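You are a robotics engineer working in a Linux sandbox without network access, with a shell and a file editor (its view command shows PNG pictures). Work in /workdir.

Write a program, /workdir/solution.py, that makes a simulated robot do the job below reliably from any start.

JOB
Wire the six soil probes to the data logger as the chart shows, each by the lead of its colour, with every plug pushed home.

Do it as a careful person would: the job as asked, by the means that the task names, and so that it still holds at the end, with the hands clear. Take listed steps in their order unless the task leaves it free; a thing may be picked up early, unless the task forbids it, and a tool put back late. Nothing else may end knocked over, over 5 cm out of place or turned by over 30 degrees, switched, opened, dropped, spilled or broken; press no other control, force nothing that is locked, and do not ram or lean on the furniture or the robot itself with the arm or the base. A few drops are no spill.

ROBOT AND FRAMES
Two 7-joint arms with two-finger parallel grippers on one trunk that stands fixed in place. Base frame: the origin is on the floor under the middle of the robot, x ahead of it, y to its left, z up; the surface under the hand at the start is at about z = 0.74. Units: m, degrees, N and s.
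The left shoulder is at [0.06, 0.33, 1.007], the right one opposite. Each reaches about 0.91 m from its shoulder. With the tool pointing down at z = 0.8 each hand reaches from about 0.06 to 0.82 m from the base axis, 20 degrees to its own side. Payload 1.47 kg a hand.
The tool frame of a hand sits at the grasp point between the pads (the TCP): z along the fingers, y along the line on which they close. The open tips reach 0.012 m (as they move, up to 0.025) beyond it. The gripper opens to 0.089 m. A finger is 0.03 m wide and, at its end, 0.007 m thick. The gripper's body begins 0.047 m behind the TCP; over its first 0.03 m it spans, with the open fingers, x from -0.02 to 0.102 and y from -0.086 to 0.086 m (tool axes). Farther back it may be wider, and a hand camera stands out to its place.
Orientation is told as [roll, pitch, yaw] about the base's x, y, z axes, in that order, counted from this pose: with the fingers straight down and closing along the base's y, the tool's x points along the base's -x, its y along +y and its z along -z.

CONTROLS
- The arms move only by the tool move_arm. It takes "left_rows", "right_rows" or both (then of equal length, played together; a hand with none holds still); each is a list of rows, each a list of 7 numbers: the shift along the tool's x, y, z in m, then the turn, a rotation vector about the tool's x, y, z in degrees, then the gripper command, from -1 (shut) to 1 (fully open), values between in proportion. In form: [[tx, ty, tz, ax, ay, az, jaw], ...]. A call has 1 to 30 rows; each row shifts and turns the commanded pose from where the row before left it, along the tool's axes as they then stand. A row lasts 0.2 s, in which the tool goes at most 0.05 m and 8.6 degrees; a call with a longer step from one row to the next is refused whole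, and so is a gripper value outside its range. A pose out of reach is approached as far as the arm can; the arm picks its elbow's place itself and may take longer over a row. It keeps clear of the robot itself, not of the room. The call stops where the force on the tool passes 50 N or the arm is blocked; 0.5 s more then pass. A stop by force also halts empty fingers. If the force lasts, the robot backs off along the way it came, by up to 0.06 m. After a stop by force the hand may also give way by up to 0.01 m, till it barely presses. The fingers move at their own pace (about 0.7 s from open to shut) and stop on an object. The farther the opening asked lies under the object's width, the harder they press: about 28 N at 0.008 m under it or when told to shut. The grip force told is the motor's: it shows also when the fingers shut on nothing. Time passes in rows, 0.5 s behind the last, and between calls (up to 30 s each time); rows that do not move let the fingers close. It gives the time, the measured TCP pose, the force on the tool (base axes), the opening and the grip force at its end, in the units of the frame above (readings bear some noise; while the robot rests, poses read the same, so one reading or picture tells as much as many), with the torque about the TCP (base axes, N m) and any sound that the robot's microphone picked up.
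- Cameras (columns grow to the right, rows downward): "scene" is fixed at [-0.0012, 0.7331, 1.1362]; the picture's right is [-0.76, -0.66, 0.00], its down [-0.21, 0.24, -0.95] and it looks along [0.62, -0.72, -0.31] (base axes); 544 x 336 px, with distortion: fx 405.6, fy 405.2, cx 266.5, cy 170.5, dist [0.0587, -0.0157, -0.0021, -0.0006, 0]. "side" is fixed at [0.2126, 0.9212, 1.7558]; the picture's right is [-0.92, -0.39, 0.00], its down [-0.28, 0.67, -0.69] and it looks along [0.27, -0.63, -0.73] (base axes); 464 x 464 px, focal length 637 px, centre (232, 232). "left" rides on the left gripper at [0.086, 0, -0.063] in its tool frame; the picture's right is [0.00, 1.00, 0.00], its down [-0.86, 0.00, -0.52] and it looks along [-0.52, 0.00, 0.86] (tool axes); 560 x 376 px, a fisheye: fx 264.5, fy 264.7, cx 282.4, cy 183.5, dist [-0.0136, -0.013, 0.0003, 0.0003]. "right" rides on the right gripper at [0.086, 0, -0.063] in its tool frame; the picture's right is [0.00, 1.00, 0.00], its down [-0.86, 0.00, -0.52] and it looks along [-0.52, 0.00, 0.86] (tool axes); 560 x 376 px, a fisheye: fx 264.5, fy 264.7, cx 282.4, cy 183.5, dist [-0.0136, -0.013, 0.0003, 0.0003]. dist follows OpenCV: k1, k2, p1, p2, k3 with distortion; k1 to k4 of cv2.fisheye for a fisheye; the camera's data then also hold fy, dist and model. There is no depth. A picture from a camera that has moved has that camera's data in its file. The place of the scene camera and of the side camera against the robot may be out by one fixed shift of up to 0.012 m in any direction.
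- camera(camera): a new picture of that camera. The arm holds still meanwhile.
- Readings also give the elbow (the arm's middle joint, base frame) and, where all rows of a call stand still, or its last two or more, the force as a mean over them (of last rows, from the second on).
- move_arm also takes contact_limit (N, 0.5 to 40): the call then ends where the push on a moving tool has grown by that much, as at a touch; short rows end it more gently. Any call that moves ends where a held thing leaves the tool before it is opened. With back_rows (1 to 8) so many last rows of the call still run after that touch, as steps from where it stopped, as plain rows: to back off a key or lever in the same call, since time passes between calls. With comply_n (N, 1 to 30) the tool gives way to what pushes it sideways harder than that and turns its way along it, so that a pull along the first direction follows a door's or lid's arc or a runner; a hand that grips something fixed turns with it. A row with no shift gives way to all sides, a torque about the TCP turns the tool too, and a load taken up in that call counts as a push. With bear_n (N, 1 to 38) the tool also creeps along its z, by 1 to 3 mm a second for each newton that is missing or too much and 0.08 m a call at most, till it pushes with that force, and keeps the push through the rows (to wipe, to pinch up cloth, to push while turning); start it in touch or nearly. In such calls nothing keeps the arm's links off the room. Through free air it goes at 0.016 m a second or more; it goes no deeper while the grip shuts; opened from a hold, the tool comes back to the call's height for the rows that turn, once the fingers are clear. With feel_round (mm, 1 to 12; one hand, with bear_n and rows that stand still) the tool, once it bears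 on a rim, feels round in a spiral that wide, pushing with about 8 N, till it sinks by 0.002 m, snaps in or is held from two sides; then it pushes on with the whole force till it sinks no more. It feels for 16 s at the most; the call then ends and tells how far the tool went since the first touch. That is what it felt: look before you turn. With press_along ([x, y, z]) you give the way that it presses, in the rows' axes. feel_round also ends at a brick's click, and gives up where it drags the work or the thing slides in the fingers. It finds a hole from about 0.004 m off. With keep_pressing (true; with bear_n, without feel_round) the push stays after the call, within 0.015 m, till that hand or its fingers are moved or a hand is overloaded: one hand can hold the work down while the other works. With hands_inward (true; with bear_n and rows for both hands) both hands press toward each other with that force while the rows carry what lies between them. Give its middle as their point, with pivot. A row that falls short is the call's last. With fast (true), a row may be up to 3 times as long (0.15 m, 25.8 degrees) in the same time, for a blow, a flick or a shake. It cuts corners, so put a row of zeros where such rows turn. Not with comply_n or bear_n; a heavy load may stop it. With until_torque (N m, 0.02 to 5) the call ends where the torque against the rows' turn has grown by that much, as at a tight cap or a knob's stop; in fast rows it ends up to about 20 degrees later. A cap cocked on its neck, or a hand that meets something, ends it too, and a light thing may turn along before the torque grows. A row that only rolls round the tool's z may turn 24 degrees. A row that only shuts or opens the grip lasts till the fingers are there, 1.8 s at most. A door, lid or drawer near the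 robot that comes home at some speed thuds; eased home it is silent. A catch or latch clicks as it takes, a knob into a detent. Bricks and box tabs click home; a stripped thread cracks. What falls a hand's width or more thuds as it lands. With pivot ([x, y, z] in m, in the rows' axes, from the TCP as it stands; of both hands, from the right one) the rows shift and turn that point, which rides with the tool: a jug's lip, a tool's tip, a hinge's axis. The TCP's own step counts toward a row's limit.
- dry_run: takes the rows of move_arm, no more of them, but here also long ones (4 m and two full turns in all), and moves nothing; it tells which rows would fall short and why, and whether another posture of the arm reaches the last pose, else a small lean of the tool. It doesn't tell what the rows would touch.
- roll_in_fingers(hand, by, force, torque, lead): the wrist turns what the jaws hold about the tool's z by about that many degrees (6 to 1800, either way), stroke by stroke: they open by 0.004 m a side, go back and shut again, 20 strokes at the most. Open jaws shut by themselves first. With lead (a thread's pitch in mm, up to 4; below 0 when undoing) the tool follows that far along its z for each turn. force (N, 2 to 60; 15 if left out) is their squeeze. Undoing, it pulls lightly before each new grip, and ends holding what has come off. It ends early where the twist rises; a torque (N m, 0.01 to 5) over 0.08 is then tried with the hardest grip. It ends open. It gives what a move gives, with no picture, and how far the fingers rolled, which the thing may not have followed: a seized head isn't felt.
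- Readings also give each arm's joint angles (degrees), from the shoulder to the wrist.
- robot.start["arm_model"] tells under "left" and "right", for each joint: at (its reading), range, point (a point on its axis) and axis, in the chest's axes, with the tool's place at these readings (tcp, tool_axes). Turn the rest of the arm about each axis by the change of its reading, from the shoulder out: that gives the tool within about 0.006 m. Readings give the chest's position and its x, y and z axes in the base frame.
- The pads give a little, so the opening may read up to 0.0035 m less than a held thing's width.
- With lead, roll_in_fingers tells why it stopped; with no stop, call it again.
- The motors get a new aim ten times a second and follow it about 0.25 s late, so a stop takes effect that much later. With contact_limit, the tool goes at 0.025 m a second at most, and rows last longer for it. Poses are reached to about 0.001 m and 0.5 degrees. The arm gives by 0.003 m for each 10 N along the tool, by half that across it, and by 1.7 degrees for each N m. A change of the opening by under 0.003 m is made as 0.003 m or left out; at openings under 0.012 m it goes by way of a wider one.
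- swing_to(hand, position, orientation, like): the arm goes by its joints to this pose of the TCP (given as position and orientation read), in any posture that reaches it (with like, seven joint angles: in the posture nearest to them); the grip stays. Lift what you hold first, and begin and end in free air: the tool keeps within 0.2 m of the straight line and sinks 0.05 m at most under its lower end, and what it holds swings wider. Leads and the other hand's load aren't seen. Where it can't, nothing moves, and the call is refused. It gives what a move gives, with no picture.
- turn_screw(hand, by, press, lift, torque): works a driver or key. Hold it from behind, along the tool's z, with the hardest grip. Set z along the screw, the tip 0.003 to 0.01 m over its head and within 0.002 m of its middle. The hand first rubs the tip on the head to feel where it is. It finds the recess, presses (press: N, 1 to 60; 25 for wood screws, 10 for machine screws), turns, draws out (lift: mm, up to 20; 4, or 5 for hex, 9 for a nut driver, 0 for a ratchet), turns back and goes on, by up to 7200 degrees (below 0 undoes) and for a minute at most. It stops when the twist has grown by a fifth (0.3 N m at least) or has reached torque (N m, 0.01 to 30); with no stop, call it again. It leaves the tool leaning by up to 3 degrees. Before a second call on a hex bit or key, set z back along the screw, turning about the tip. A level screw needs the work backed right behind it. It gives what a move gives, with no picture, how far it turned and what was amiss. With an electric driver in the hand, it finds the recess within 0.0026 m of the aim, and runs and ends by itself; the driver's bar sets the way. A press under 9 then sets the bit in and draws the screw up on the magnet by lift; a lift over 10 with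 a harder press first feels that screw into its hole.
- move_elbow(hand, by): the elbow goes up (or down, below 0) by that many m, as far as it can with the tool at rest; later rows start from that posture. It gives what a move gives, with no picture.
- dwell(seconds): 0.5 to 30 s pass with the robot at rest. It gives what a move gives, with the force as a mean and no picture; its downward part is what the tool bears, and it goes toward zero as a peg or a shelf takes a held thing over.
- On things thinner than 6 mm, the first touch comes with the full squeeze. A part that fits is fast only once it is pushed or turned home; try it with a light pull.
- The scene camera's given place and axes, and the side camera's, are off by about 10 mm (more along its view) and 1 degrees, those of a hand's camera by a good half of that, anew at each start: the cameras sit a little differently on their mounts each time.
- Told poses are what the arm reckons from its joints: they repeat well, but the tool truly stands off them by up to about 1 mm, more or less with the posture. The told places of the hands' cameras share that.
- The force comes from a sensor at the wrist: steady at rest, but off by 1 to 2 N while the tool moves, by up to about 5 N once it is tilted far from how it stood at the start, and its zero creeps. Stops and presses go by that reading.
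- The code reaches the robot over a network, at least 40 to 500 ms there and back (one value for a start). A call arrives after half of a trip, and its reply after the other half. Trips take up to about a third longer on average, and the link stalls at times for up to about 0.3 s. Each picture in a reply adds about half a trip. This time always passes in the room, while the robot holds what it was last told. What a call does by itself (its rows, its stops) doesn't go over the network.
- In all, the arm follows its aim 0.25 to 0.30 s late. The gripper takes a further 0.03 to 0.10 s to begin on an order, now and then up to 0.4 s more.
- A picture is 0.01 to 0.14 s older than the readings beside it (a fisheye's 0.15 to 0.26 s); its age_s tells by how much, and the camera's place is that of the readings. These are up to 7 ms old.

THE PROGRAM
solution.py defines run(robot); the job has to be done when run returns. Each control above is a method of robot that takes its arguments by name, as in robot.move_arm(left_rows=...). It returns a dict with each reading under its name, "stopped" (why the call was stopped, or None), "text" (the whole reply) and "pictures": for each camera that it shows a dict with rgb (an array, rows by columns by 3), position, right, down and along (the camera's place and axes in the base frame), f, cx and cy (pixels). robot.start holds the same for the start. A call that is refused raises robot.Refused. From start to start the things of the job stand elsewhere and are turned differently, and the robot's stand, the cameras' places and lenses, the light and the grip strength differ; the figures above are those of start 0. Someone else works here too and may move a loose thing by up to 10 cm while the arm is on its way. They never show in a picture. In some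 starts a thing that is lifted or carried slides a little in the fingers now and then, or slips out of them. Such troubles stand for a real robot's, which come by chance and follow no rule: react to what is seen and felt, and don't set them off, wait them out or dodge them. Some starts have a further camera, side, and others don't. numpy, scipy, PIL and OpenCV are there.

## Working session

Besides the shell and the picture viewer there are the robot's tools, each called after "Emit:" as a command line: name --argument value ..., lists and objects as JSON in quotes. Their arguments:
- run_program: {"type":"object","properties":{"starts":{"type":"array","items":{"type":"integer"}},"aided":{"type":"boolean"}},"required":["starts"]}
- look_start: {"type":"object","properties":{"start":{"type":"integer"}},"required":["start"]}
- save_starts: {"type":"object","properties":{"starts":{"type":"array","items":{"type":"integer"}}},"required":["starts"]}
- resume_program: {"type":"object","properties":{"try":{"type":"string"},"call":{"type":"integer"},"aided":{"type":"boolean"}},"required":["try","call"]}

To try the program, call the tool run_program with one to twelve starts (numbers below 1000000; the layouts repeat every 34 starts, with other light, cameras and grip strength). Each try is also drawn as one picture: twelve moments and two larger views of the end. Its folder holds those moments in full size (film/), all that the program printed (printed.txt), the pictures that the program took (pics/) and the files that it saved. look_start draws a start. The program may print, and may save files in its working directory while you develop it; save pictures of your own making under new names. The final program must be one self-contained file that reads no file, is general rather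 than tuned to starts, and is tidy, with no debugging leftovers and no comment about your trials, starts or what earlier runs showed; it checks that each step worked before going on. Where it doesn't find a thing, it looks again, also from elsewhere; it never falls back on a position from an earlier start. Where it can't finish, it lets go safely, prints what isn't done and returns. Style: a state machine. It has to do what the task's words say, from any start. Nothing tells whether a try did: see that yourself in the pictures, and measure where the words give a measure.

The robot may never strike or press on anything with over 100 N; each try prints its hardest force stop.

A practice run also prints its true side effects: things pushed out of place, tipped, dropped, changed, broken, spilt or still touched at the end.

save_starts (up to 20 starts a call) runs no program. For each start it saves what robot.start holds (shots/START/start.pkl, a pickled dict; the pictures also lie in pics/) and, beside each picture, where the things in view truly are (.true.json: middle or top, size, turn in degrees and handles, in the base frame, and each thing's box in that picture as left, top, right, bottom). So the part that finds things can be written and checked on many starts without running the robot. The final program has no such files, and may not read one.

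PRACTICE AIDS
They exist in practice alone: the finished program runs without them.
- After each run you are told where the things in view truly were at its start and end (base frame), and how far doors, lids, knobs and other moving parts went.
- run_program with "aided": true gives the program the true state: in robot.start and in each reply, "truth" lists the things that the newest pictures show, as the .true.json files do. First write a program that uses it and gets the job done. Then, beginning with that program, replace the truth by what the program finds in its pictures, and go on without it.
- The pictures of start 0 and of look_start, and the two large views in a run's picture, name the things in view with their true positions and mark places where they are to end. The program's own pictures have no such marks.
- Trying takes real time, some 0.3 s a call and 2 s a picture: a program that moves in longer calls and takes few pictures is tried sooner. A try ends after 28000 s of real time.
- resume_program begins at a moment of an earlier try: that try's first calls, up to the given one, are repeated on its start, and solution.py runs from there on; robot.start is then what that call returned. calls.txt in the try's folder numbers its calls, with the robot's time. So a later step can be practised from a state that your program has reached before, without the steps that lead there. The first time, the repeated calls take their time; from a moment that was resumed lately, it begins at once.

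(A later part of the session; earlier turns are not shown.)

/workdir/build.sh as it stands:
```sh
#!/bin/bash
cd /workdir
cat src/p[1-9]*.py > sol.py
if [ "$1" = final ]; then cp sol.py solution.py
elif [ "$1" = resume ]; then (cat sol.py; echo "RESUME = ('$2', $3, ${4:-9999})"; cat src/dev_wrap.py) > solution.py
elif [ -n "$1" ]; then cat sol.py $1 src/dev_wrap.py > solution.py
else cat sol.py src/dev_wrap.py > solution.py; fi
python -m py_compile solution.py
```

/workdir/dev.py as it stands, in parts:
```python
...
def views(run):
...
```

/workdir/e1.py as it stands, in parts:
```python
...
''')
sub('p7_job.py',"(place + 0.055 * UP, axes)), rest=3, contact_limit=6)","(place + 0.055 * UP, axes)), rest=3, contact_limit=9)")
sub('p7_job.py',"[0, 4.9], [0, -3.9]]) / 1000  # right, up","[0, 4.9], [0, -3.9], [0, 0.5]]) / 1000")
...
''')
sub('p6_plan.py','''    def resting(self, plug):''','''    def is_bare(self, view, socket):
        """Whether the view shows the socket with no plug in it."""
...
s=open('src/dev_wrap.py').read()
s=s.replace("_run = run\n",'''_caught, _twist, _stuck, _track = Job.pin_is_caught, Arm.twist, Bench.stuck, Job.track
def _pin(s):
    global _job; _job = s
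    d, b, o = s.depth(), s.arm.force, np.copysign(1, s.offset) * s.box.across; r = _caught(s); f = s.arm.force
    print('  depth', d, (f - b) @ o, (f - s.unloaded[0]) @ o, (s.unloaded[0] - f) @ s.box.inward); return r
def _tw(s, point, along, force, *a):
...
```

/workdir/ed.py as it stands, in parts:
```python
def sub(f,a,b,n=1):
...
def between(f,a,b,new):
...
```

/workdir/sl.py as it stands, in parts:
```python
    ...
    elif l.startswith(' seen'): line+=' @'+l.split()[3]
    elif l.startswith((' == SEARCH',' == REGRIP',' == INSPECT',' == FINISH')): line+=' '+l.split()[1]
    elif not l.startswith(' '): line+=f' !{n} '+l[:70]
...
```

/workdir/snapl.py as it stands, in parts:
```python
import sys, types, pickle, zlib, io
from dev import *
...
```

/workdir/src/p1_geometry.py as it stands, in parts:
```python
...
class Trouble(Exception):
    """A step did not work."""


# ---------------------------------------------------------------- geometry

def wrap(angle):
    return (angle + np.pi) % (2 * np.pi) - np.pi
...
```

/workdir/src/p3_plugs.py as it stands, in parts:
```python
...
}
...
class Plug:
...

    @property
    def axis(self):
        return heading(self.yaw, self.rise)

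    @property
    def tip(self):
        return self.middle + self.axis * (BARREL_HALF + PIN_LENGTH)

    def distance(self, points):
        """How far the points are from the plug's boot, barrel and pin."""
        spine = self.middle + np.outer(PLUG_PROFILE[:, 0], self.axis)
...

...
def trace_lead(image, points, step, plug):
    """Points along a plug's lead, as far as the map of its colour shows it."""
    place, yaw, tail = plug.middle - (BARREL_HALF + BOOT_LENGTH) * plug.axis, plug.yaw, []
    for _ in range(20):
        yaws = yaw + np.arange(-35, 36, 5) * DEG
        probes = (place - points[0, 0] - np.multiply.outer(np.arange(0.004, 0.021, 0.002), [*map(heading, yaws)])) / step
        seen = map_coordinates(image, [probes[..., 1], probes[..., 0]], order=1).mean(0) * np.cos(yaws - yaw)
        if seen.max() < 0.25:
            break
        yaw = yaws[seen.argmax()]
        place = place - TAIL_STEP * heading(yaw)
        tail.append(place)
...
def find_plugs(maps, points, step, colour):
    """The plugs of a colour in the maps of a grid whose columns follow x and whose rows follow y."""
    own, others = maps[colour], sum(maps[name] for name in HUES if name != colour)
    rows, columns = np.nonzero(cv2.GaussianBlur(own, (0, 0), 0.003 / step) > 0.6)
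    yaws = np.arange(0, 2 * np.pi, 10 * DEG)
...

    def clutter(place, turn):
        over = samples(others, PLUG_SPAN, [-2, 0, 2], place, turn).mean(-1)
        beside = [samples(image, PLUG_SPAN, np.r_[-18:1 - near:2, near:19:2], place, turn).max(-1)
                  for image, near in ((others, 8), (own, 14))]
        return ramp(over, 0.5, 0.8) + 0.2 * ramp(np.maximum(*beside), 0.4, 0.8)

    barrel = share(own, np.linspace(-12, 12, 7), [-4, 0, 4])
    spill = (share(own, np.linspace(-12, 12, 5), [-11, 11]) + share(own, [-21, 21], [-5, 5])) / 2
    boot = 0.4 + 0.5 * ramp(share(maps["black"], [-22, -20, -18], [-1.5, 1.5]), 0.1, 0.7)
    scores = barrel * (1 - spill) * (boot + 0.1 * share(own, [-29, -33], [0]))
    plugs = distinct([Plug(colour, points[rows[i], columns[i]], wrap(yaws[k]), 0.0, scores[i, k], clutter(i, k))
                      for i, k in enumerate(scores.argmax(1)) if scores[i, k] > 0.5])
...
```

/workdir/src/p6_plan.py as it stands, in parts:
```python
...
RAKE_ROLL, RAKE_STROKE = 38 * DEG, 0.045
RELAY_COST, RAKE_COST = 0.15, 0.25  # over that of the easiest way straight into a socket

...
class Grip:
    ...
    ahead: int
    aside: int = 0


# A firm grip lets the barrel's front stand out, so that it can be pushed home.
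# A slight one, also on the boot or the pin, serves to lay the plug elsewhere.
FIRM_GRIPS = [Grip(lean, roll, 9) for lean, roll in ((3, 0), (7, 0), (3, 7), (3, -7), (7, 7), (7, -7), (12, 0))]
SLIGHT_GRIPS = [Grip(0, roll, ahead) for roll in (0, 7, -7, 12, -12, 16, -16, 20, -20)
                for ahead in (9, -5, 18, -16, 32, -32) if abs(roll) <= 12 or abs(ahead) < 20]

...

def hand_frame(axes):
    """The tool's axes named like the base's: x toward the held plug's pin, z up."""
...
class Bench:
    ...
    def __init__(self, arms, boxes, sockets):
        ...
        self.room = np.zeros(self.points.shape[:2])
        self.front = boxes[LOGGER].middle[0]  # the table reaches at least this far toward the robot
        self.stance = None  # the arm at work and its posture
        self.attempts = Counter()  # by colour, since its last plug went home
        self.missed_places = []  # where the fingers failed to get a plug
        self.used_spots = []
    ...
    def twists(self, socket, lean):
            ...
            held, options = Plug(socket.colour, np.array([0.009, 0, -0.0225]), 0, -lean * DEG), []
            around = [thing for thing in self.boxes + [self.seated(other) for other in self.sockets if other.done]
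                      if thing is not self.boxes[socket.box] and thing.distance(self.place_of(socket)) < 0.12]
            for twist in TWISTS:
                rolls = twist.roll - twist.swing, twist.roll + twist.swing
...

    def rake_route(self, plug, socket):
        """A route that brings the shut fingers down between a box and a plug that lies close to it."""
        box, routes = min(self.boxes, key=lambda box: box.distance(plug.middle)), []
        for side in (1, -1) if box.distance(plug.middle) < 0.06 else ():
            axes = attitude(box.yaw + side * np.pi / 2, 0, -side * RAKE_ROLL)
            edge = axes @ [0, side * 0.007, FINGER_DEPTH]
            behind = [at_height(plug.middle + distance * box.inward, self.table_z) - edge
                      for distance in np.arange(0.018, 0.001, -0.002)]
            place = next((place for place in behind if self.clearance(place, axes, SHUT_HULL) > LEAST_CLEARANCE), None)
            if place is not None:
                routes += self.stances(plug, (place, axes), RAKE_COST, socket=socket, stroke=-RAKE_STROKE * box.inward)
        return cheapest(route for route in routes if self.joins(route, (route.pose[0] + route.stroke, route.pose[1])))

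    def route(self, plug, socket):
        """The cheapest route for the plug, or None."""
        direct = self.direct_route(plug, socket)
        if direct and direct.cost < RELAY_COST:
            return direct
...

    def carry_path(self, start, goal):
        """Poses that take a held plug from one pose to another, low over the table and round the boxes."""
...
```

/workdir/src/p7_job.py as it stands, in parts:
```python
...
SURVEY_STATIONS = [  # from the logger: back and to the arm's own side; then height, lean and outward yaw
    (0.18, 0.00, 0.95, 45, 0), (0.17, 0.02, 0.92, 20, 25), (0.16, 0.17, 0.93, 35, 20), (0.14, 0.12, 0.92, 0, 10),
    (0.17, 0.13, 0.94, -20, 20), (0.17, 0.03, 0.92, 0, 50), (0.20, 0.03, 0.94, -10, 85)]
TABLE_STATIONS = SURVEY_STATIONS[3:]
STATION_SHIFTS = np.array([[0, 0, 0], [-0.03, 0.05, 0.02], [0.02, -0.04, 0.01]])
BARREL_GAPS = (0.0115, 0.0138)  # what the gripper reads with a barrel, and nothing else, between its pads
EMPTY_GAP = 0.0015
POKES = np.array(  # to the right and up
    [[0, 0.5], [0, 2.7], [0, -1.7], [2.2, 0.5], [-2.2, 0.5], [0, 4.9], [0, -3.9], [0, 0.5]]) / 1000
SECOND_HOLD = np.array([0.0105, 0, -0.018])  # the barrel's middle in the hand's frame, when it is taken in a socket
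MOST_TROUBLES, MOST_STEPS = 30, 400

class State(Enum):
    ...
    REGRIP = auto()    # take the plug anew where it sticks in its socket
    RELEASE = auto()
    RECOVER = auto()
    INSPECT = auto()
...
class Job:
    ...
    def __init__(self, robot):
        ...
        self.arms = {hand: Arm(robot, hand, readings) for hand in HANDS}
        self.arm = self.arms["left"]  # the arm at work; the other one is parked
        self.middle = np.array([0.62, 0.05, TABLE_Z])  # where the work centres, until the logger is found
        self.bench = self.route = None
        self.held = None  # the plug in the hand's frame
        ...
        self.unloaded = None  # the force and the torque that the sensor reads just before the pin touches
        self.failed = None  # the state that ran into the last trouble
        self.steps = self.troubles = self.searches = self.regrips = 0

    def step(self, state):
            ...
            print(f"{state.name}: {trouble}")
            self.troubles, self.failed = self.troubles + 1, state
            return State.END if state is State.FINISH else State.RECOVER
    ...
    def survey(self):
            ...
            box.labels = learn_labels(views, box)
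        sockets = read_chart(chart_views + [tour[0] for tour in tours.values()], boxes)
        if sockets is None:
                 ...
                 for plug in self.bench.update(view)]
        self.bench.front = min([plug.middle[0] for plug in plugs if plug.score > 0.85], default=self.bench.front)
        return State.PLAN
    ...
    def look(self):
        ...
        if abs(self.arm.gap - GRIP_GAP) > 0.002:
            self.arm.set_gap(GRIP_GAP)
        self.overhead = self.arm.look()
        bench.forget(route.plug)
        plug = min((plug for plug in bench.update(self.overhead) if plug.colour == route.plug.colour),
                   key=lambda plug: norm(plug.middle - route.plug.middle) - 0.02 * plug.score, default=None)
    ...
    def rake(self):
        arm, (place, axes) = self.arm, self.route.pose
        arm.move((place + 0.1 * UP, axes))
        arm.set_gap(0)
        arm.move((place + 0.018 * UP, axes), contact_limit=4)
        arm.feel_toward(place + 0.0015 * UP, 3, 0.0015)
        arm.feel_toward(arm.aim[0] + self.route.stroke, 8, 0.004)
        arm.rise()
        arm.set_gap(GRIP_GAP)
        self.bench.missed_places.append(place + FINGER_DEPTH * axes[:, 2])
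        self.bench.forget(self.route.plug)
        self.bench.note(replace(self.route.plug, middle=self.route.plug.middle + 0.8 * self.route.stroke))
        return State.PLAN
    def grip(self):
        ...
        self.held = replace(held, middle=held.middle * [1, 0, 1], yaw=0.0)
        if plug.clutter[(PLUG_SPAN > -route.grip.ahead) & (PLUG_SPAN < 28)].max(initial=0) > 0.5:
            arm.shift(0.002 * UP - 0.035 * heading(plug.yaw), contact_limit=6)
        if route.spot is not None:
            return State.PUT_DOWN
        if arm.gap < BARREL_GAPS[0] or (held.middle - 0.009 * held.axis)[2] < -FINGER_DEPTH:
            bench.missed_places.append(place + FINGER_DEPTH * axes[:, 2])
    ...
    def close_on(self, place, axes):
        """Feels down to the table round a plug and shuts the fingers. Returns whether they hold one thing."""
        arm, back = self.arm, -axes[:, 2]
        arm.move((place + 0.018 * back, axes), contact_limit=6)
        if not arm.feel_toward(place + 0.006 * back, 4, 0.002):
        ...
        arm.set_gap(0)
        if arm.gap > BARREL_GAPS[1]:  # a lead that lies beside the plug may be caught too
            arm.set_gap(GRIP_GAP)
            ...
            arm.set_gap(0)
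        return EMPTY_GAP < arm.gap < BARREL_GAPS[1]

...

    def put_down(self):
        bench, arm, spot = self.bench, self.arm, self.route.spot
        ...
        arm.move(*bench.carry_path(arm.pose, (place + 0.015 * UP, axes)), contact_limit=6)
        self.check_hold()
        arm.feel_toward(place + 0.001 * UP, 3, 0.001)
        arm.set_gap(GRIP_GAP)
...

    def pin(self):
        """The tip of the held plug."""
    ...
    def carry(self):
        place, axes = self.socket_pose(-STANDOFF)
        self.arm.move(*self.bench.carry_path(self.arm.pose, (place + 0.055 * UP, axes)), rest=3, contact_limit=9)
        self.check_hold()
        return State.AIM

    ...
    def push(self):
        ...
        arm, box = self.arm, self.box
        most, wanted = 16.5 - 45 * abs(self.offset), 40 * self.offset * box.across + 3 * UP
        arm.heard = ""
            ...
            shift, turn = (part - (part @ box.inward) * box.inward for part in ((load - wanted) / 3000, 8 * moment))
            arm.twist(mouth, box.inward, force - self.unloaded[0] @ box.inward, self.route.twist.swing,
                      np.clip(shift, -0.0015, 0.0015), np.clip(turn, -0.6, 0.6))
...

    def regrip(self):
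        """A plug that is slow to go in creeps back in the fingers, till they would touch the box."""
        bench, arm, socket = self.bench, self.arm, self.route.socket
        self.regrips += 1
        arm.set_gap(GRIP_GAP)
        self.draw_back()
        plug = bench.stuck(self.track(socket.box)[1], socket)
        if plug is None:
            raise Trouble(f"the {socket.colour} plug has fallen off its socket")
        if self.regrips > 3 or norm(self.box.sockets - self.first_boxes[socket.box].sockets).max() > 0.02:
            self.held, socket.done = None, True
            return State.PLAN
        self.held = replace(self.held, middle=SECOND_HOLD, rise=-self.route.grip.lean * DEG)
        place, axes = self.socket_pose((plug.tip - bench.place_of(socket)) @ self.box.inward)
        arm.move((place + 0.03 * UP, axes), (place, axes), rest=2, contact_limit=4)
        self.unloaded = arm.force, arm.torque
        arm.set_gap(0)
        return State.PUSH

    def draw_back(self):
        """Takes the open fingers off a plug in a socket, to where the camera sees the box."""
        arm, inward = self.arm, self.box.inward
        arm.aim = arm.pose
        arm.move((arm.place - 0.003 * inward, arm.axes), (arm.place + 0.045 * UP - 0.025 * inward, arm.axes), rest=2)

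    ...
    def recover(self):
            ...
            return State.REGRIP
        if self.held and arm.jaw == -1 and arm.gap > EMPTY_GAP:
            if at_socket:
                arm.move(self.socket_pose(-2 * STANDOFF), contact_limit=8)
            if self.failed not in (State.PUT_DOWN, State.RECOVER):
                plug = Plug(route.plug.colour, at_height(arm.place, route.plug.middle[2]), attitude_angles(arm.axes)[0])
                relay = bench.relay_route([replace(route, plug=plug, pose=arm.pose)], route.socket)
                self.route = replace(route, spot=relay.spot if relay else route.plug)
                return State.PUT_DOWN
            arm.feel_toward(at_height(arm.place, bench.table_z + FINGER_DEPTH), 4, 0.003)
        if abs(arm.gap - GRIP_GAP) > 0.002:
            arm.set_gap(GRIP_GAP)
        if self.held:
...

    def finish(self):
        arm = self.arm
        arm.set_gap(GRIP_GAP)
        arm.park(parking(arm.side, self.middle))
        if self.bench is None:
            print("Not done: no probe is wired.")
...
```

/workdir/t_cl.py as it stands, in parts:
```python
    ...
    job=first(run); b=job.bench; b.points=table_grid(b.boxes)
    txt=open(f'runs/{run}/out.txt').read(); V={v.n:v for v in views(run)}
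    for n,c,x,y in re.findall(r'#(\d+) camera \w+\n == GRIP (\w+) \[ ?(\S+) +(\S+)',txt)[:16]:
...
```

View /workdir/v/a.png

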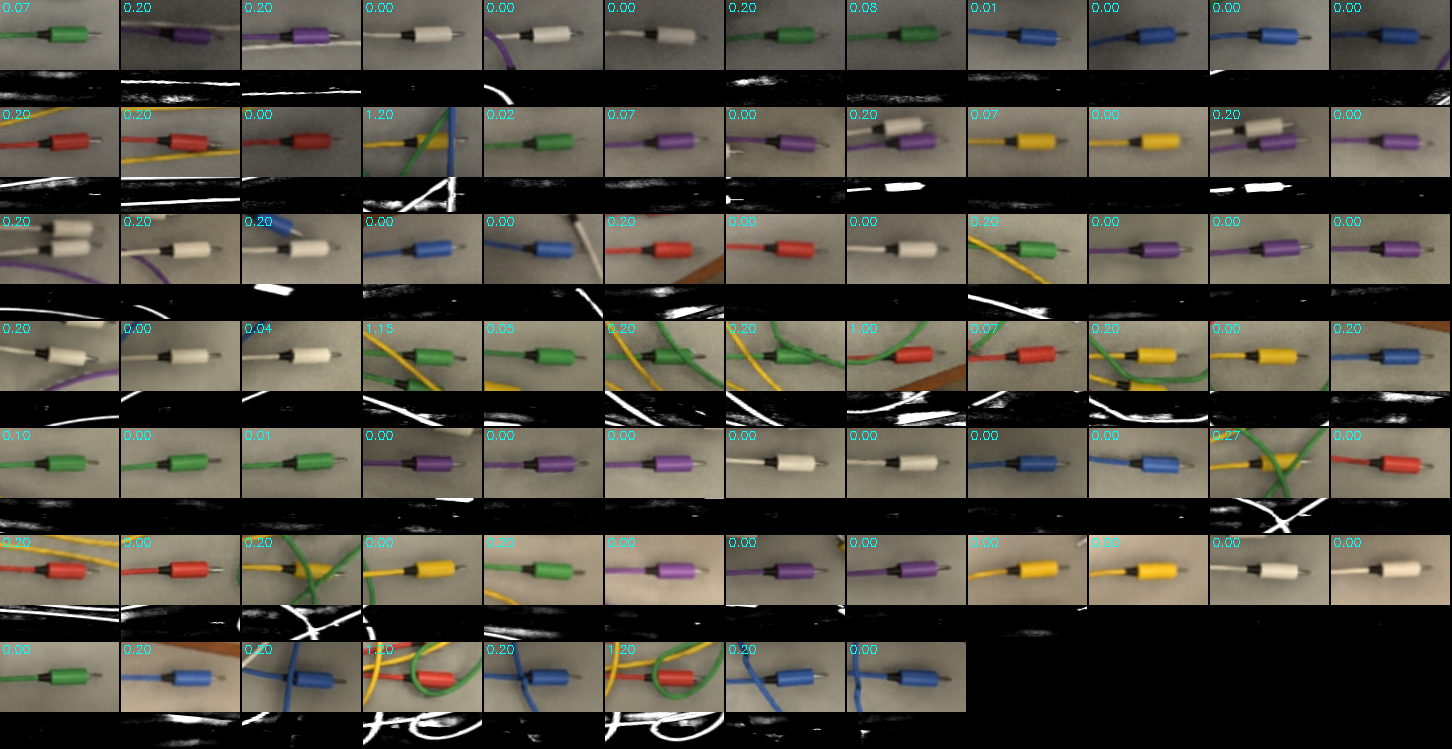

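```bash
cd /workdir && python - <<'E'
from ed import *
f='p3_plugs.py'
sub(f,'''    own, others = maps[colour], sum(maps[name] for name in HUES if name != colour)
''','''    leads = {**maps, "white": ramp(cv2.blur(maps["white"], (2, 2)), 0.6, 1)}
    own, others = maps[colour], sum(leads[name] for name in HUES if name != colour)
''')
between(f,"    def clutter(place, turn):","    barrel = share(",'''    def clutter(place, turn):
        """Along the plug: 1 where a lead crosses it, and a little where one lies beside it."""
        def seen(image, aside):
            return ramp(samples(image, PLUG_SPAN, aside, place, turn), 0.4, 0.8)

        left, right = (seen(others + leads[colour], [side * 11, side * 12]).max(-1) for side in (1, -1))
        crossing = np.max([np.minimum(np.roll(left, k), np.roll(right, -k)) for k in range(-6, 7)], 0)
        beside = np.c_[seen(others, np.arange(-18, 19, 2)), seen(leads[colour], [-18, -16, -14, 14, 16, 18])]
        return np.max([crossing, ramp(seen(others, [-2, 0, 2]).mean(-1), 0.3, 0.9), 0.2 * beside.max(-1)], 0)

''')

f='p6_plan.py'
sub(f,'''RELAY_COST, RAKE_COST''','''HOLD_APART = 0.14  # between the socket and the fingers that hold the logger down
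RELAY_COST, RAKE_COST''')
sub(f,'''    aside: int = 0

''','''    aside: int = 0

    @property
    def gaps(self):
        """Between what the gripper reads when it has this part of the plug, and nothing else."""
        return (0.005, 0.0105) if self.ahead > 25 else (0.002, 0.0042) if self.ahead < -25 else (0.009, 0.0138)

''')
sub(f,'''  # the table reaches at least this far toward the robot''','''  # a plug that lies nearer to the robot is close to the table's edge''')
between(f,"    def rake_route(","    def route(self",'''    def rake_route(self, plug, socket):
        """A route that brings the shut fingers down between a box and a plug close to it, or its lead."""
        targets = [(plug.middle, 0.015, 0)] + [(point, 0.006, TAIL_STEP * i) for i, point in enumerate(plug.tail)][2::2]
        routes = []
        for target, margin, distance in targets if self.box_distance(plug.middle) < 0.06 else ():
            box = min(self.boxes, key=lambda box: box.distance(target))
            stroke = -(RAKE_STROKE + 0.6 * distance) * box.inward
            for side in (1, -1):
                axes = attitude(box.yaw + side * np.pi / 2, 0, -side * RAKE_ROLL)
                place = at_height(target + margin * box.inward, self.table_z) - axes @ [0, side * 0.007, FINGER_DEPTH]
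                room = min(self.clearance(place + lift * UP, axes, SHUT_HULL) for lift in (0, 0.018))
                if room > LEAST_CLEARANCE:
                    place = place + min(room - LEAST_CLEARANCE, 0.005) * box.inward
                    routes += self.stances(plug, (place, axes), RAKE_COST + 0.3 * distance, socket=socket, stroke=stroke)
        return cheapest(route for route in routes if self.joins(route, (route.pose[0] + route.stroke, route.pose[1])))

''')
between(f,"    def carry_path(",None,'''    def push_route(self, arm, socket):
        """A route by which this arm takes the plug that sticks in a socket, to push it on. Or None."""
        grip = FIRM_GRIPS[0]
        pose = self.socket_pose(socket, second_hold(socket, grip), 0, PIN_LENGTH)
        return cheapest(self.into_socket(Route(arm, posture, self.seated(socket), pose, 0.03 * (posture is ELBOW_IN), grip), socket)
                        for posture in (ELBOW_UP[arm.hand], ELBOW_IN))

    def holding_pose(self, arm, socket):
        """The pose in which this arm's fingertips stand on the logger, clear of the hand that works at the socket."""
        box = self.boxes[socket.box]
        tips = (self.place_of(socket) - arm.side * HOLD_APART * box.across + 0.035 * box.inward
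                + (box.SHAPES[box.kind][4] - SOCKET_HEIGHT) * UP)
        for lean in range(10, 60, 3):
            axes = attitude(arm.model.azimuth(tips) + np.pi, -lean * DEG, arm.side * 10 * DEG)
            place = tips - FINGER_DEPTH * axes[:, 2]
            if arm.model.solve(place, axes, ELBOW_UP[arm.hand].swivel)[1] < 0.61:
                break
        return place, axes

    def carry_path(self, start, goal):
        """Poses that take a held plug from one pose to another, low over the table and round the boxes."""
        poses = [(at_height(start[0], max(start[0][2], self.table_z + 0.055)), start[1])]
        for place, axes in poses_between(start, goal, 7):
            place = at_height(place, self.table_z + CARRY_HEIGHT)
            while self.box_distance(place) < 0.085 or self.clearance(place, axes) < 0.01:
                place = place - 0.005 * self.boxes[LOGGER].inward
            poses.append((place, axes))
        return poses + [goal]

    # ------------------------------------------------------------ the order of the work

    def exposure(self, plug):
        """How badly the plug is placed for waiting: close to a box, or close to the table's edge."""
        return ramp(self.box_distance(plug.middle), 0.08, 0.04) + ramp(plug.middle[0] - self.front, 0.03, -0.04)

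    def covering(self, socket, plug):
        """How likely a lead in this socket is to lie over the plug. It runs out in a V toward its other socket."""
        start, inward = self.place_of(socket), self.boxes[socket.box].inward
        bend = np.mean([self.place_of(other) for other in self.sockets if other.colour == socket.colour], 0) - 0.24 * inward
        course = np.vstack([np.linspace(start, start - 0.07 * inward, 5), np.linspace(start - 0.07 * inward, bend, 12)])
        return ramp(norm((course - plug.middle)[:, :2]).min(), 0.06, 0.02) * (1 + self.exposure(plug))

    def next_route(self):
        """The route to take next, or None.

        The planters come first: no hand can hold them, and a lead that is fast at one end can't be pushed off
        the table. Then comes what is badly placed, easy to get, and would lie least over the plugs that wait.
        """
        moves = []
        for colour in HUES:
            plugs, sockets = self.wanted(colour), self.empty(colour)
            effort = [[min(getattr(self.direct_route(plug, socket), "cost", 1), RELAY_COST) for socket in sockets]
                      for plug in plugs]
            for i, j in np.ndindex(len(plugs), len(sockets)):
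                plug, socket = plugs[i], sockets[j]
                rivals = [(other, its_socket) for name in HUES if name != colour for other in self.wanted(name)
                          for its_socket in self.empty(name)[:1]]
                moves.append((0.5 * len(sockets) * (socket.box == LOGGER) - 0.15 * self.exposure(plug)
                              + 0.1 * sum(self.covering(socket, other) - self.covering(its_socket, plug) / len(sockets)
                                          for other, its_socket in rivals)
                              + 0.5 * (effort[i][j] + (effort[1 - i][1 - j] if len(plugs) > 1 else 0))
                              + 0.02 * self.attempts[colour], plug, socket))
        routes = (self.route(plug, socket) for _, plug, socket in sorted(moves, key=lambda move: move[0]))
        return next((route for route in routes if route), None)


''')
sub(f,'''def hand_frame(axes):''','''def second_hold(socket, grip):
    """A plug in the hand's frame, when it was taken as it stuck in its socket."""
    return Plug(socket.colour, np.array([0.0105, 0, -0.018]), 0.0, -grip.lean * DEG)


def hand_frame(axes):''')

f='p7_job.py'
sub(f,'''    (0.18, 0.00, 0.95, 45, 0), (0.17''','''    (0.10, 0.00, 1.05, 48, 0), (0.18, 0.00, 0.95, 45, 0), (0.17''')
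sub(f,'''(0.16, 0.17, 0.93, 35, 20), (0.14, 0.12, 0.92, 0, 10),
    (0.17''','''(0.16, 0.17, 0.93, 35, 20),
    (0.14, 0.12, 0.92, 0, 10), (0.17''')
sub(f,"SURVEY_STATIONS[3:]","SURVEY_STATIONS[4:]")
sub(f,"[tour[0] for tour in tours.values()]","[view for tour in tours.values() for view in tour[:2]]")
sub(f,'''BARREL_GAPS = (0.0115, 0.0138)  # what the gripper reads with a barrel, and nothing else, between its pads
EMPTY_GAP = 0.0015''','''EMPTY_GAP, FIRM_GAP = 0.0015, 0.0115  # what the gripper reads: at most when empty, at least with the barrel well inside''')
between(f,"SECOND_HOLD =","MOST_TROUBLES",'''HELD_SWING = 6  # degrees
''')
sub(f,'''    RELEASE = auto()
''','''    HOLD = auto()      # press the logger down with the other hand
    RELEASE = auto()
''')
sub(f,'''  # the arm at work; the other one is parked
''','''  # the arm at work
        self.holder = None  # the other arm while it holds the logger down; else it is parked
''')
sub(f,"self.bench = self.route = None","self.bench = self.route = self.first_boxes = None")
sub(f,"default=self.bench.front)","default=self.bench.front) + 0.04")
between(f,"        arm.move((place + 0.1 * UP, axes))\n        arm.set_gap(0)","        arm.feel_toward(place + 0.0015",'''        arm.move((place + 0.018 * UP - 0.1 * axes[:, 2], axes))
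        arm.set_gap(0)
        arm.move((place + 0.018 * UP, axes), contact_limit=4)
''')
sub(f,"self.route.stroke, 8, 0.004)","self.route.stroke, 6, 0.003)")
sub(f,"middle=self.route.plug.middle + 0.8 * self.route.stroke))","middle=self.route.plug.middle + 0.03 * unit(self.route.stroke)))")
between(f,"        if plug.clutter[(PLUG_SPAN >","        if route.spot is not None:",'''        arm.shift(0.0025 * UP)
        if plug.clutter[(PLUG_SPAN > -route.grip.ahead) & (PLUG_SPAN < 28)].max(initial=0) > 0.5:
            self.haul([(arm.place - 0.035 * heading(plug.yaw), arm.axes)])
''')
sub(f,"arm.gap < BARREL_GAPS[0] or","arm.gap < FIRM_GAP or")
sub(f,'''        arm, back = self.arm, -axes[:, 2]
''','''        arm, back, (least, most) = self.arm, -axes[:, 2], self.route.grip.gaps
''')
sub(f,"if arm.gap > BARREL_GAPS[1]:","if arm.gap > most:")
sub(f,"return EMPTY_GAP < arm.gap < BARREL_GAPS[1]","return least < arm.gap < most")
between(f,"    def put_down(self):","        arm.feel_toward(place + 0.001",'''    def haul(self, poses):
        """Carries the plug so slowly that a lead which draws taut stops the hand before it shifts a box."""
        arm, passed = self.arm, [self.arm.pose]
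        for pose in poses:
            free = any(arm.play(arm.steps(pose, stride=0.003), contact_limit=4) and arm.is_at(*pose)
                       for attempt in range(3) if attempt == 0 or norm(arm.force[:2]) < 2.2 and arm.gap > EMPTY_GAP)
            self.check_hold()
            if not free:
                arm.move(*passed[:-3:-1], stride=0.004, contact_limit=10)
                self.bench.missed_places.append(self.route.pose[0] + FINGER_DEPTH * self.route.pose[1][:, 2])
                raise Snag(f"the hand with the {self.held.colour} plug is held back")
            passed.append(pose)

    def put_down(self):
        bench, arm, spot = self.bench, self.arm, self.route.spot
        place, axes = bench.grip_pose(spot, replace(self.route.grip, aside=0))
        self.haul(bench.carry_path(arm.pose, (place + 0.015 * UP, axes)))
''')
between(f,"        self.arm.move(*self.bench.carry_path(self.arm.pose, (place + 0.055","        return State.AIM",'''        self.haul(self.bench.carry_path(self.arm.pose, (place + 0.055 * UP, axes)))
        self.arm.play([], rest=2)
''')
sub(f,'''    def pin(self):''','''    @property
    def drift(self):
        """How far the box has been shifted in all."""
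        return norm(self.box.sockets - self.first_boxes[self.route.socket.box].sockets).max()

    @property
    def needs_holding(self):
        return self.route.socket.box == LOGGER and self.drift > 0.004 and self.holder is None

    def pin(self):''')
between(f,"        most, wanted = 16.5","            self.check_hold()\n            mouth",'''        offset, swing = (0, HELD_SWING) if self.holder else (self.offset, self.route.twist.swing)
        most, wanted = 16.5 - 45 * abs(offset), 40 * offset * box.across + 3 * UP
        arm.heard = ""
        for force in [4.5] if self.needs_holding else np.minimum(most - 2.5 + 0.75 * np.arange(8), most):
''')
sub(f,"@ box.inward, self.route.twist.swing,","@ box.inward, swing,")
between(f,"    def regrip(self):","        place, axes = self.socket_pose((plug.tip",'''    def regrip(self):
        """A plug that is slow to go in creeps back in the fingers, till they would touch the box."""
        bench, arm, socket = self.bench, self.arm, self.route.socket
        self.regrips += 1
        if arm.jaw == -1:
            self.draw_back()
        plug = bench.stuck(self.track(socket.box)[1], socket)
        if plug is None:
            raise Trouble(f"the {socket.colour} plug has fallen off its socket")
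        socket.done, self.held = True, None
        if self.needs_holding and self.drift < 0.04:
            return State.HOLD
        if self.regrips > 4 or self.drift > (0.04 if self.holder else 0.02):
            self.free_the_logger()
            return State.PLAN
        socket.done, self.held = False, second_hold(socket, self.route.grip)
''')
between(f,"    def draw_back(self):","        arm.aim = arm.pose\n        arm.move((arm.place - 0.003",'''    def hold(self):
        """Once it has been shifted, the logger slides under the push. Then the other hand presses it on the table."""
        bench, socket = self.bench, self.route.socket
        right, left = self.arms.values()
        pusher, holder = (right, left) if self.offset > 0 else (left, right)
        route = bench.push_route(pusher, socket)
        if route is None:
            raise Trouble(f"the {pusher.hand} arm doesn't reach the {socket.colour} plug in its socket")
        self.route, bench.stance = route, (pusher, route.posture)
        touch, axes = bench.holding_pose(holder, socket)
        over = {pusher: (route.posture, at_height(route.pose[0] - 0.03 * self.box.inward, TRAVEL_Z), route.pose[1]),
                holder: (ELBOW_UP[holder.hand], touch - 0.08 * axes[:, 2], axes)}
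        posture, place, turned = over[left]
        self.engage(left, posture, left.model.within_reach(place + [0, 0.2, 0], turned), turned)
        self.arm, self.holder = pusher, holder
        right.adopt(*over[right])
        right.travel(*over[right][1:])
        left.move((place, turned))
        holder.set_gap(0)
        holder.move((touch + 0.015 * UP, axes), contact_limit=4)
        if not holder.feel_toward(touch - 0.006 * UP, 3, 0.002):
            raise Trouble("the fingers don't find the logger's top")
        holder.press(-UP, 30, rest=5, keep_pressing=True)
        pusher.move((route.pose[0] + 0.045 * UP - 0.03 * self.box.inward, route.pose[1]), rest=2)
        return State.REGRIP

    def free_the_logger(self):
        """Ends the holding. The left hand is parked and the right one stays at work."""
        holder, self.holder = self.holder, None
        if holder:
            holder.aim = holder.pose
            holder.shift(-0.08 * holder.axes[:, 2])
            holder.set_gap(GRIP_GAP)
            self.arm, left = self.arms.values()
            self.arm.rise()
            left.rise()
            left.move((left.model.within_reach(left.place + [0, 0.2, 0], left.axes), left.axes))
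            left.park(parking(left.side, self.middle))

    def draw_back(self):
        """Takes the fingers off a plug in a socket, to where the camera sees the box."""
        arm, inward = self.arm, self.box.inward
        arm.set_gap(GRIP_GAP)
''')
sub(f,'''        self.arm.set_gap(GRIP_GAP)
        self.draw_back()
        self.track(socket.box)
''','''        self.draw_back()
        self.track(socket.box)
        self.free_the_logger()
''')
between(f,"        if self.held and arm.jaw == -1 and arm.gap > EMPTY_GAP:","            arm.feel_toward(at_height(arm.place, bench.table_z",'''        if self.held and arm.jaw == -1 and arm.gap > EMPTY_GAP:
            if at_socket and self.holder:
                return State.REGRIP
            if at_socket:
                arm.move(self.socket_pose(-2 * STANDOFF), contact_limit=8)
            if self.failed not in (State.PUT_DOWN, State.RECOVER) and not self.snagged:
                plug = Plug(route.plug.colour, at_height(arm.place, route.plug.middle[2]), attitude_angles(arm.axes)[0])
                relay = bench.relay_route([replace(route, plug=plug, pose=arm.pose)], route.socket)
                self.route = replace(route, spot=relay.spot if relay else route.plug)
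                return State.PUT_DOWN
''')
sub(f,'''        arm.rise()
        if bench is None:
            return State.SURVEY
        bench.update(arm.look())''','''        arm.rise()
        self.free_the_logger()
        if bench is None:
            return State.SURVEY
        bench.update(self.arm.look())''')
sub(f,"self.troubles, self.failed = self.troubles + 1, state","self.troubles, self.failed, self.snagged = self.troubles + 1, state, isinstance(trouble, Snag)")
sub(f,'''ran into the last trouble
''','''ran into the last trouble
        self.snagged = False
''')
sub(f,'''    def finish(self):
        arm = self.arm
        arm.set_gap(GRIP_GAP)
''','''    def finish(self):
        self.arm.set_gap(GRIP_GAP)
        self.free_the_logger()
        arm = self.arm
''')
sub('p1_geometry.py','''    """A step did not work."""
''','''    """A step did not work."""


class Snag(Trouble):
    """The hand can't take what it holds any farther."""
''')
E
./build.sh; python t_cl.py; cat > t_ord.py <<'E'
from t_lay import *
import copy
def fresh(run):
    job=first(run); b=job.bench; b.points=table_grid(b.boxes); b.loose={c:[] for c in HUES}
    V=views(run)[:15]
    for v in V:
        a=job.arms[v.hand]; v.remount(a.mount); v.grey=a.grey
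    P=[p for v in V[11:15]+V[4:8] for p in b.update(v)]
    b.front=min(p.middle[0] for p in P if p.score>0.85)+0.04
    return b
if __name__=='__main__':
  for run in sys.argv[1:]:
    b=fresh(run); L=b.boxes[1]; out=[]; t=time.time()
    f=lambda p:'%d,%d'%(-1000*(p-L.middle)@L.inward,-1000*(p-L.middle)@L.across)
    for i in range(12):
        r=b.next_route()
        if r is None: out.append('None'); break
        out.append(f"{r.plug.colour[0]}{f(r.plug.middle)}>{r.socket.box}.{r.socket.number}"+('R%d'%(1000*norm(r.stroke)) if r.grip is None else 's' if r.spot else ''))
        b.forget(r.plug); r.socket.done=True; b.known_twists={}
    print(run[9:],' '.join(out),round(time.time()-t))
E
python t_ord.py 064_start7 064_start13 062_start29 062_start25 064_start17 064_start4 064_start1 064_start12
```

```text
7 r206,141>0.0 w151,-89>2.1 p57,-122>2.2s b231,-114>2.0 g25,12>0.2R55 y113,12>0.1 r168,143>1.1 y143,35>1.0 g62,15>1.3 b195,-102>1.2 w115,-86>1.5 None 25
13 r231,104>0.0 w102,-153>2.1 p28,-121>2.2R55 b225,-50>2.0 y103,145>0.1 g79,-3>0.2 r196,118>1.1 g114,9>1.3 b192,-33>1.2 p66,-118>1.4 y141,155>1.0 w137,-161>1.5 23
29 r256,7>0.0 y149,161>0.1 w117,-118>2.1 p68,-97>2.2 b237,-94>2.0 g111,21>0.2 g147,8>1.3 b200,-103>1.2 y111,160>1.0 r216,-2>1.1 w156,-120>1.5 None 20
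25 b254,-150>2.0 r249,155>0.0 w43,-5>2.1s p44,-104>2.2R44 g53,121>0.2R45 y209,14>0.1 b212,-149>1.2s p80,-100>1.4 w80,-7>1.5 g92,120>1.3 r213,155>1.1s y170,17>1.0s 35
17 r231,154>0.0 b229,-118>2.0 y107,12>0.1 g39,114>0.2R45 b193,-130>1.2 p40,-98>2.2s w154,-123>2.1 r184,132>1.1 w115,-123>1.5 y143,7>1.0 p77,-94>1.4 g77,120>1.3s 28
4 r255,34>0.0 p38,-53>2.2R45 w131,-158>2.1 b237,-120>2.0 y123,7>0.1 g63,103>0.2 p76,-50>1.4 r218,24>1.1 b202,-110>1.2 y159,20>1.0 w104,-175>1.5 g99,104>1.3 19
1 r267,87>0.0 b265,-43>2.0 y138,119>0.1 p35,-82>2.2R45 w173,-30>2.1 g88,61>0.2 r229,93>1.1 p73,-87>1.4 w134,-39>1.5 g118,35>1.3 b229,-40>1.2 y180,125>1.0 24
12 r259,118>0.0 p46,-16>2.2s w154,-118>2.1 g63,80>0.2 b232,-116>2.0 y145,39>0.1 w117,-108>1.5 p83,-26>1.4 b193,-110>1.2 r224,131>1.1 y180,21>1.0 g101,84>1.3 34
```

View /workdir/v/a.png

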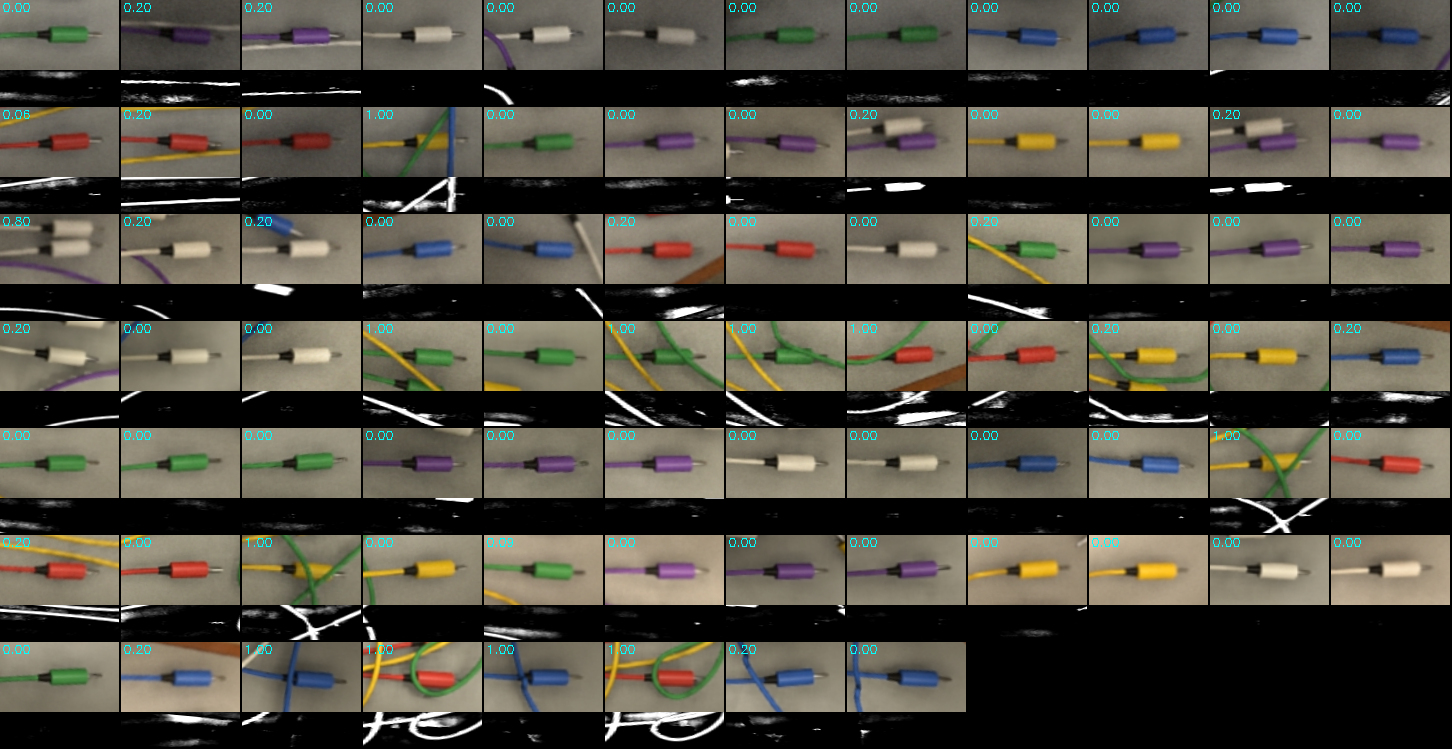

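```bash
cd /workdir && python - <<'E'
from ed import *
f='p3_plugs.py'
sub(f,'''    """Points along a plug's lead, as far as the map of its colour shows it."""''','''    """Points along the first stretch of a plug's lead. Where the map of its colour doesn't show it, it goes straight on."""''')
sub(f,"for _ in range(20):\n        yaws","for _ in range(15):\n        yaws")
sub(f,'''        if seen.max() < 0.25:
            break
        yaw = yaws[seen.argmax()]
''','''        if seen.max() > 0.25:
            yaw = yaws[seen.argmax()]
''')
E
./build.sh; python - <<'E'
from t_ord import *
for run in ('062_start29','064_start7','064_start13'):
    b=fresh(run); p=min(b.loose['purple'],key=lambda p:b.box_distance(p.middle)); so=b.empty('purple')[0]
    print(run,p.middle,p.yaw/DEG,[(round(1000*b.box_distance(q)),round(q[1],3)) for q in p.tail[2::2]])
    r=b.rake_route(p,so); print(r and (r.arm.hand,r.cost,r.pose[0]))
    for q in p.tail[2::4]:
        box=min(b.boxes,key=lambda x:x.distance(q))
        for side in (1,-1):
            axes = attitude(box.yaw + side * np.pi / 2, 0, -side * RAKE_ROLL); place = at_height(q + 0.006 * box.inward, b.table_z) - axes @ [0, side * 0.007, FINGER_DEPTH]
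            print('  ',side,[round(1000*b.clearance(place+l*UP,axes,SHUT_HULL)) for l in (0,0.018)],[(a.hand[0],round(a.model.solve(place,axes,ps.swivel)[0]/DEG),round(a.model.solve(place,axes,ps.swivel)[1],2),b.last_joint(a,ps,place,axes) is not None) for a in b.arms.values() for ps in (ELBOW_UP[a.hand],ELBOW_IN)] if side==1 or 1 else '')
E
```

```text
062_start29 [0.5466 0.0569 0.7459] 90.0 [(34, np.float64(0.006)), (43, np.float64(-0.011)), (53, np.float64(-0.029)), (53, np.float64(-0.047)), (53, np.float64(-0.064)), (53, np.float64(-0.082)), (53, np.float64(-0.1))]
('right', 0.2634, array([0.5426, 0.0064, 0.7629]))
   1 [16, 16] [('r', 147, np.float64(0.51), True), ('r', 86, np.float64(0.45), True), ('l', 30, np.float64(0.44), True), ('l', -104, np.float64(0.44), True)]
   -1 [16, 16] [('r', -33, np.float64(0.51), True), ('r', -94, np.float64(0.45), True), ('l', -150, np.float64(0.44), True), ('l', 76, np.float64(0.44), True)]
   1 [34, 35] [('r', 165, np.float64(0.46), False), ('r', 98, np.float64(0.43), True), ('l', 27, np.float64(0.45), True), ('l', -115, np.float64(0.45), True)]
   -1 [34, 35] [('r', -15, np.float64(0.46), True), ('r', -82, np.float64(0.43), True), ('l', -153, np.float64(0.45), True), ('l', 65, np.float64(0.45), True)]
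   1 [36, 36] [('r', 160, np.float64(0.47), True), ('r', 89, np.float64(0.41), True), ('l', 24, np.float64(0.47), True), ('l', -106, np.float64(0.47), True)]
   -1 [36, 36] [('r', -20, np.float64(0.47), True), ('r', -91, np.float64(0.41), True), ('l', -156, np.float64(0.47), True), ('l', 74, np.float64(0.47), True)]
   1 [36, 36] [('r', 163, np.float64(0.46), True), ('r', 78, np.float64(0.39), True), ('l', 22, np.float64(0.48), False), ('l', -96, np.float64(0.48), False)]
   -1 [36, 36] [('r', -17, np.float64(0.46), True), ('r', -102, np.float64(0.39), True), ('l', -158, np.float64(0.48), False), ('l', 84, np.float64(0.48), True)]
064_start7 [ 0.6404 -0.111   0.7461] 80.00000000000001 [(34, np.float64(-0.162)), (50, np.float64(-0.179)), (67, np.float64(-0.197)), (66, np.float64(-0.215)), (66, np.float64(-0.233)), (65, np.float64(-0.251)), (64, np.float64(-0.269))]
('right', 0.2634, array([ 0.6354, -0.1616,  0.763 ]))
   1 [12, 12] [('r', 91, np.float64(0.51), True), ('r', 41, np.float64(0.45), True), ('l', 1, np.float64(0.59), True), ('l', -57, np.float64(0.59), True)]
   -1 [12, 12] [('r', -89, np.float64(0.51), True), ('r', -139, np.float64(0.45), True), ('l', -179, np.float64(0.59), False), ('l', 123, np.float64(0.59), True)]
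   1 [43, 47] [('r', 113, np.float64(0.51), True), ('r', 48, np.float64(0.44), True), ('l', -7, np.float64(0.6), True), ('l', -64, np.float64(0.6), True)]
   -1 [30, 30] [('r', -67, np.float64(0.51), True), ('r', -132, np.float64(0.44), True), ('l', 173, np.float64(0.6), False), ('l', 116, np.float64(0.6), True)]
   1 [49, 49] [('r', 86, np.float64(0.49), True), ('r', 40, np.float64(0.43), True), ('l', -12, np.float64(0.63), True), ('l', -55, np.float64(0.62), True)]
   -1 [33, 33] [('r', -94, np.float64(0.49), True), ('r', -140, np.float64(0.43), True), ('l', 168, np.float64(0.63), False), ('l', 125, np.float64(0.62), True)]
   1 [47, 47] [('r', 52, np.float64(0.48), True), ('r', 33, np.float64(0.42), True), ('l', -21, np.float64(0.65), False), ('l', -44, np.float64(0.65), False)]
   -1 [45, 45] [('r', -128, np.float64(0.48), True), ('r', -147, np.float64(0.42), True), ('l', 159, np.float64(0.65), False), ('l', 136, np.float64(0.65), False)]
064_start13 [ 0.6277 -0.021   0.7457] 80.00000000000001 [(49, np.float64(-0.07)), (63, np.float64(-0.087)), (79, np.float64(-0.105)), (96, np.float64(-0.122)), (101, np.float64(-0.14)), (103, np.float64(-0.158)), (105, np.float64(-0.176))]
('right', 0.2634, array([ 0.6158, -0.07  ,  0.7626]))
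   1 [26, 26] [('r', 135, np.float64(0.55), True), ('r', 69, np.float64(0.47), True), ('l', 12, np.float64(0.53), True), ('l', -88, np.float64(0.52), True)]
   -1 [26, 26] [('r', -45, np.float64(0.55), True), ('r', -111, np.float64(0.47), True), ('l', -168, np.float64(0.53), False), ('l', 92, np.float64(0.52), True)]
   1 [57, 57] [('r', 132, np.float64(0.52), True), ('r', 59, np.float64(0.45), True), ('l', 11, np.float64(0.54), True), ('l', -79, np.float64(0.54), True)]
   -1 [57, 57] [('r', -48, np.float64(0.52), True), ('r', -121, np.float64(0.45), True), ('l', -169, np.float64(0.54), False), ('l', 101, np.float64(0.54), True)]
   1 [84, 84] [('r', 126, np.float64(0.5), True), ('r', 53, np.float64(0.43), True), ('l', 8, np.float64(0.55), True), ('l', -73, np.float64(0.55), True)]
   -1 [71, 71] [('r', -54, np.float64(0.5), True), ('r', -127, np.float64(0.43), True), ('l', -172, np.float64(0.55), False), ('l', 107, np.float64(0.55), True)]
   1 [88, 88] [('r', 102, np.float64(0.48), True), ('r', 44, np.float64(0.41), True), ('l', 5, np.float64(0.57), True), ('l', -64, np.float64(0.57), True)]
   -1 [80, 80] [('r', -78, np.float64(0.48), True), ('r', -136, np.float64(0.41), True), ('l', -175, np.float64(0.57), False), ('l', 116, np.float64(0.57), True)]
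```

```bash
cd /workdir && for r in 4 7 13; do grep -n -B1 "== INSPECT" runs/064_start$r/out.txt | cut -c1-30 | head -2; done; cat > x_hold2.py <<'E'

Job.holder=None; Job.snagged=False
def _insp(s):
    todo=[k for k in s.bench.sockets if k.box==1 and not k.home and not getattr(k,'tried',0)]
    if not todo: return State.END
    k=todo[0]; k.tried=1; s.route=replace(s.route, socket=k); s.regrips=0; s.steps=s.troubles=0
    s.first_boxes[1]=s.bench.boxes[1].moved(np.array([-0.005,0,0,0])); return State.HOLD
Job.inspect=_insp
E
python - <<'E'
import snapl,glob,os
from dev import *
for r in (4,7,13):
    run=f'064_start{r}'; txt=open(f'runs/{run}/out.txt').read(); import re
    n=int(re.findall(r'#(\d+)',txt[:txt.index('== INSPECT')])[-1]) if '== INSPECT' in txt else None
    if n is None: continue
    job,st=snapl.load(run,n); b=job.bench; b.known_twists={}
    print(run,n,st,b.boxes[1].middle,[(k.box,k.number) for k in b.sockets if not k.home])
    for k in b.sockets:
        if k.box==1:
            R,L=job.arms.values(); p,h=(L,R) if k.number<3 else (R,L); ro=b.push_route(p,k); pl,ax=b.holding_pose(h,k)
            print('  ',k.number,ro and (round(ro.posture.swivel/DEG),ro.twist),(attitude_angles(ax)/DEG).round(),ax[:,2].round(2),round(h.model.solve(pl,ax,ELBOW_UP[h.hand].swivel)[0]/DEG))
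E
```

```text
788- == PLAN [0.6046 0.3623 0.
789: == INSPECT  (cpu 118)
850- == PLAN [0.6645 0.2830 0.
851: == INSPECT  (cpu 166)
890- == PLAN [0.6666 0.3780 0.
891: == INSPECT  (cpu 957)
064_start4 532 State.INSPECT [0.622  0.0896 0.7857] [(1, 1), (1, 0), (1, 2)]
   1 None [-150.  -10.  -10.] [ 0.06  0.24 -0.97] -25
   0 None [-147.  -10.  -10.] [ 0.05  0.24 -0.97] -22
   3 None [168. -10.  10.] [ 0.13 -0.2  -0.97] -4
   2 None [-153.  -10.  -10.] [ 0.08  0.23 -0.97] -28
   4 None [164. -10.  10.] [ 0.12 -0.21 -0.97] -4
   5 None [160. -10.  10.] [ 0.11 -0.22 -0.97] -4
064_start7 584 State.INSPECT [0.6619 0.0088 0.7846] [(1, 1)]
   1 None [-157.  -10.  -10.] [ 0.09  0.22 -0.97] -25
   0 None [-154.  -10.  -10.] [ 0.08  0.23 -0.97] -22
   3 None [162. -10.  10.] [ 0.11 -0.22 -0.97] -3
   2 None [-161.  -10.  -10.] [ 0.11  0.22 -0.97] -27
   4 None [159. -10.  10.] [ 0.1  -0.22 -0.97] -3
   5 None [155. -10.  10.] [ 0.09 -0.23 -0.97] -3
064_start13 609 State.INSPECT [0.6588 0.1221 0.7842] [(2, 0), (2, 2), (1, 1), (1, 5)]
   1 None [-149.  -10.  -10.] [ 0.06  0.24 -0.97] -21
   0 None [-146.  -19.  -10.] [ 0.18  0.32 -0.93] -24
   3 None [171. -10.  10.] [ 0.14 -0.2  -0.97] -3
   2 None [-151.  -10.  -10.] [ 0.07  0.23 -0.97] -25
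   4 None [167. -10.  10.] [ 0.13 -0.21 -0.97] -3
   5 None [163. -10.  10.] [ 0.12 -0.21 -0.97] -3
```

```bash
cd /workdir && python - <<'E'
from ed import *
sub('p6_plan.py',"[self.seated(other) for other in self.sockets if other.done]\n","[self.seated(other) for other in self.sockets\n                                                       if other.done and other is not socket]\n")
E
echo "RESUME=('064_start4',532,99)" >> x_hold2.py; ./build.sh x_hold2.py; python - <<'E'
import snapl,glob,os
from dev import *
for run,n in (('064_start4',532),('064_start7',584),('064_start13',609)):
    job,st=snapl.load(run,n); b=job.bench; b.known_twists={}; R,L=job.arms.values()
    print([(k.number,(lambda ro:ro and (round(ro.posture.swivel/DEG),ro.twist.roll))(b.push_route(L if k.number<3 else R,k))) for k in b.sockets if k.box==1])
E
```

```text
[(1, (-60, 0)), (0, None), (3, (-25, 0)), (2, (10, 7)), (4, (-25, 0)), (5, None)]
[(1, (10, 0)), (0, (10, 0)), (3, None), (2, (10, 0)), (4, None), (5, None)]
[(1, (-60, 0)), (0, None), (3, None), (2, (-60, 0)), (4, (-25, 7)), (5, (-25, 0))]
```

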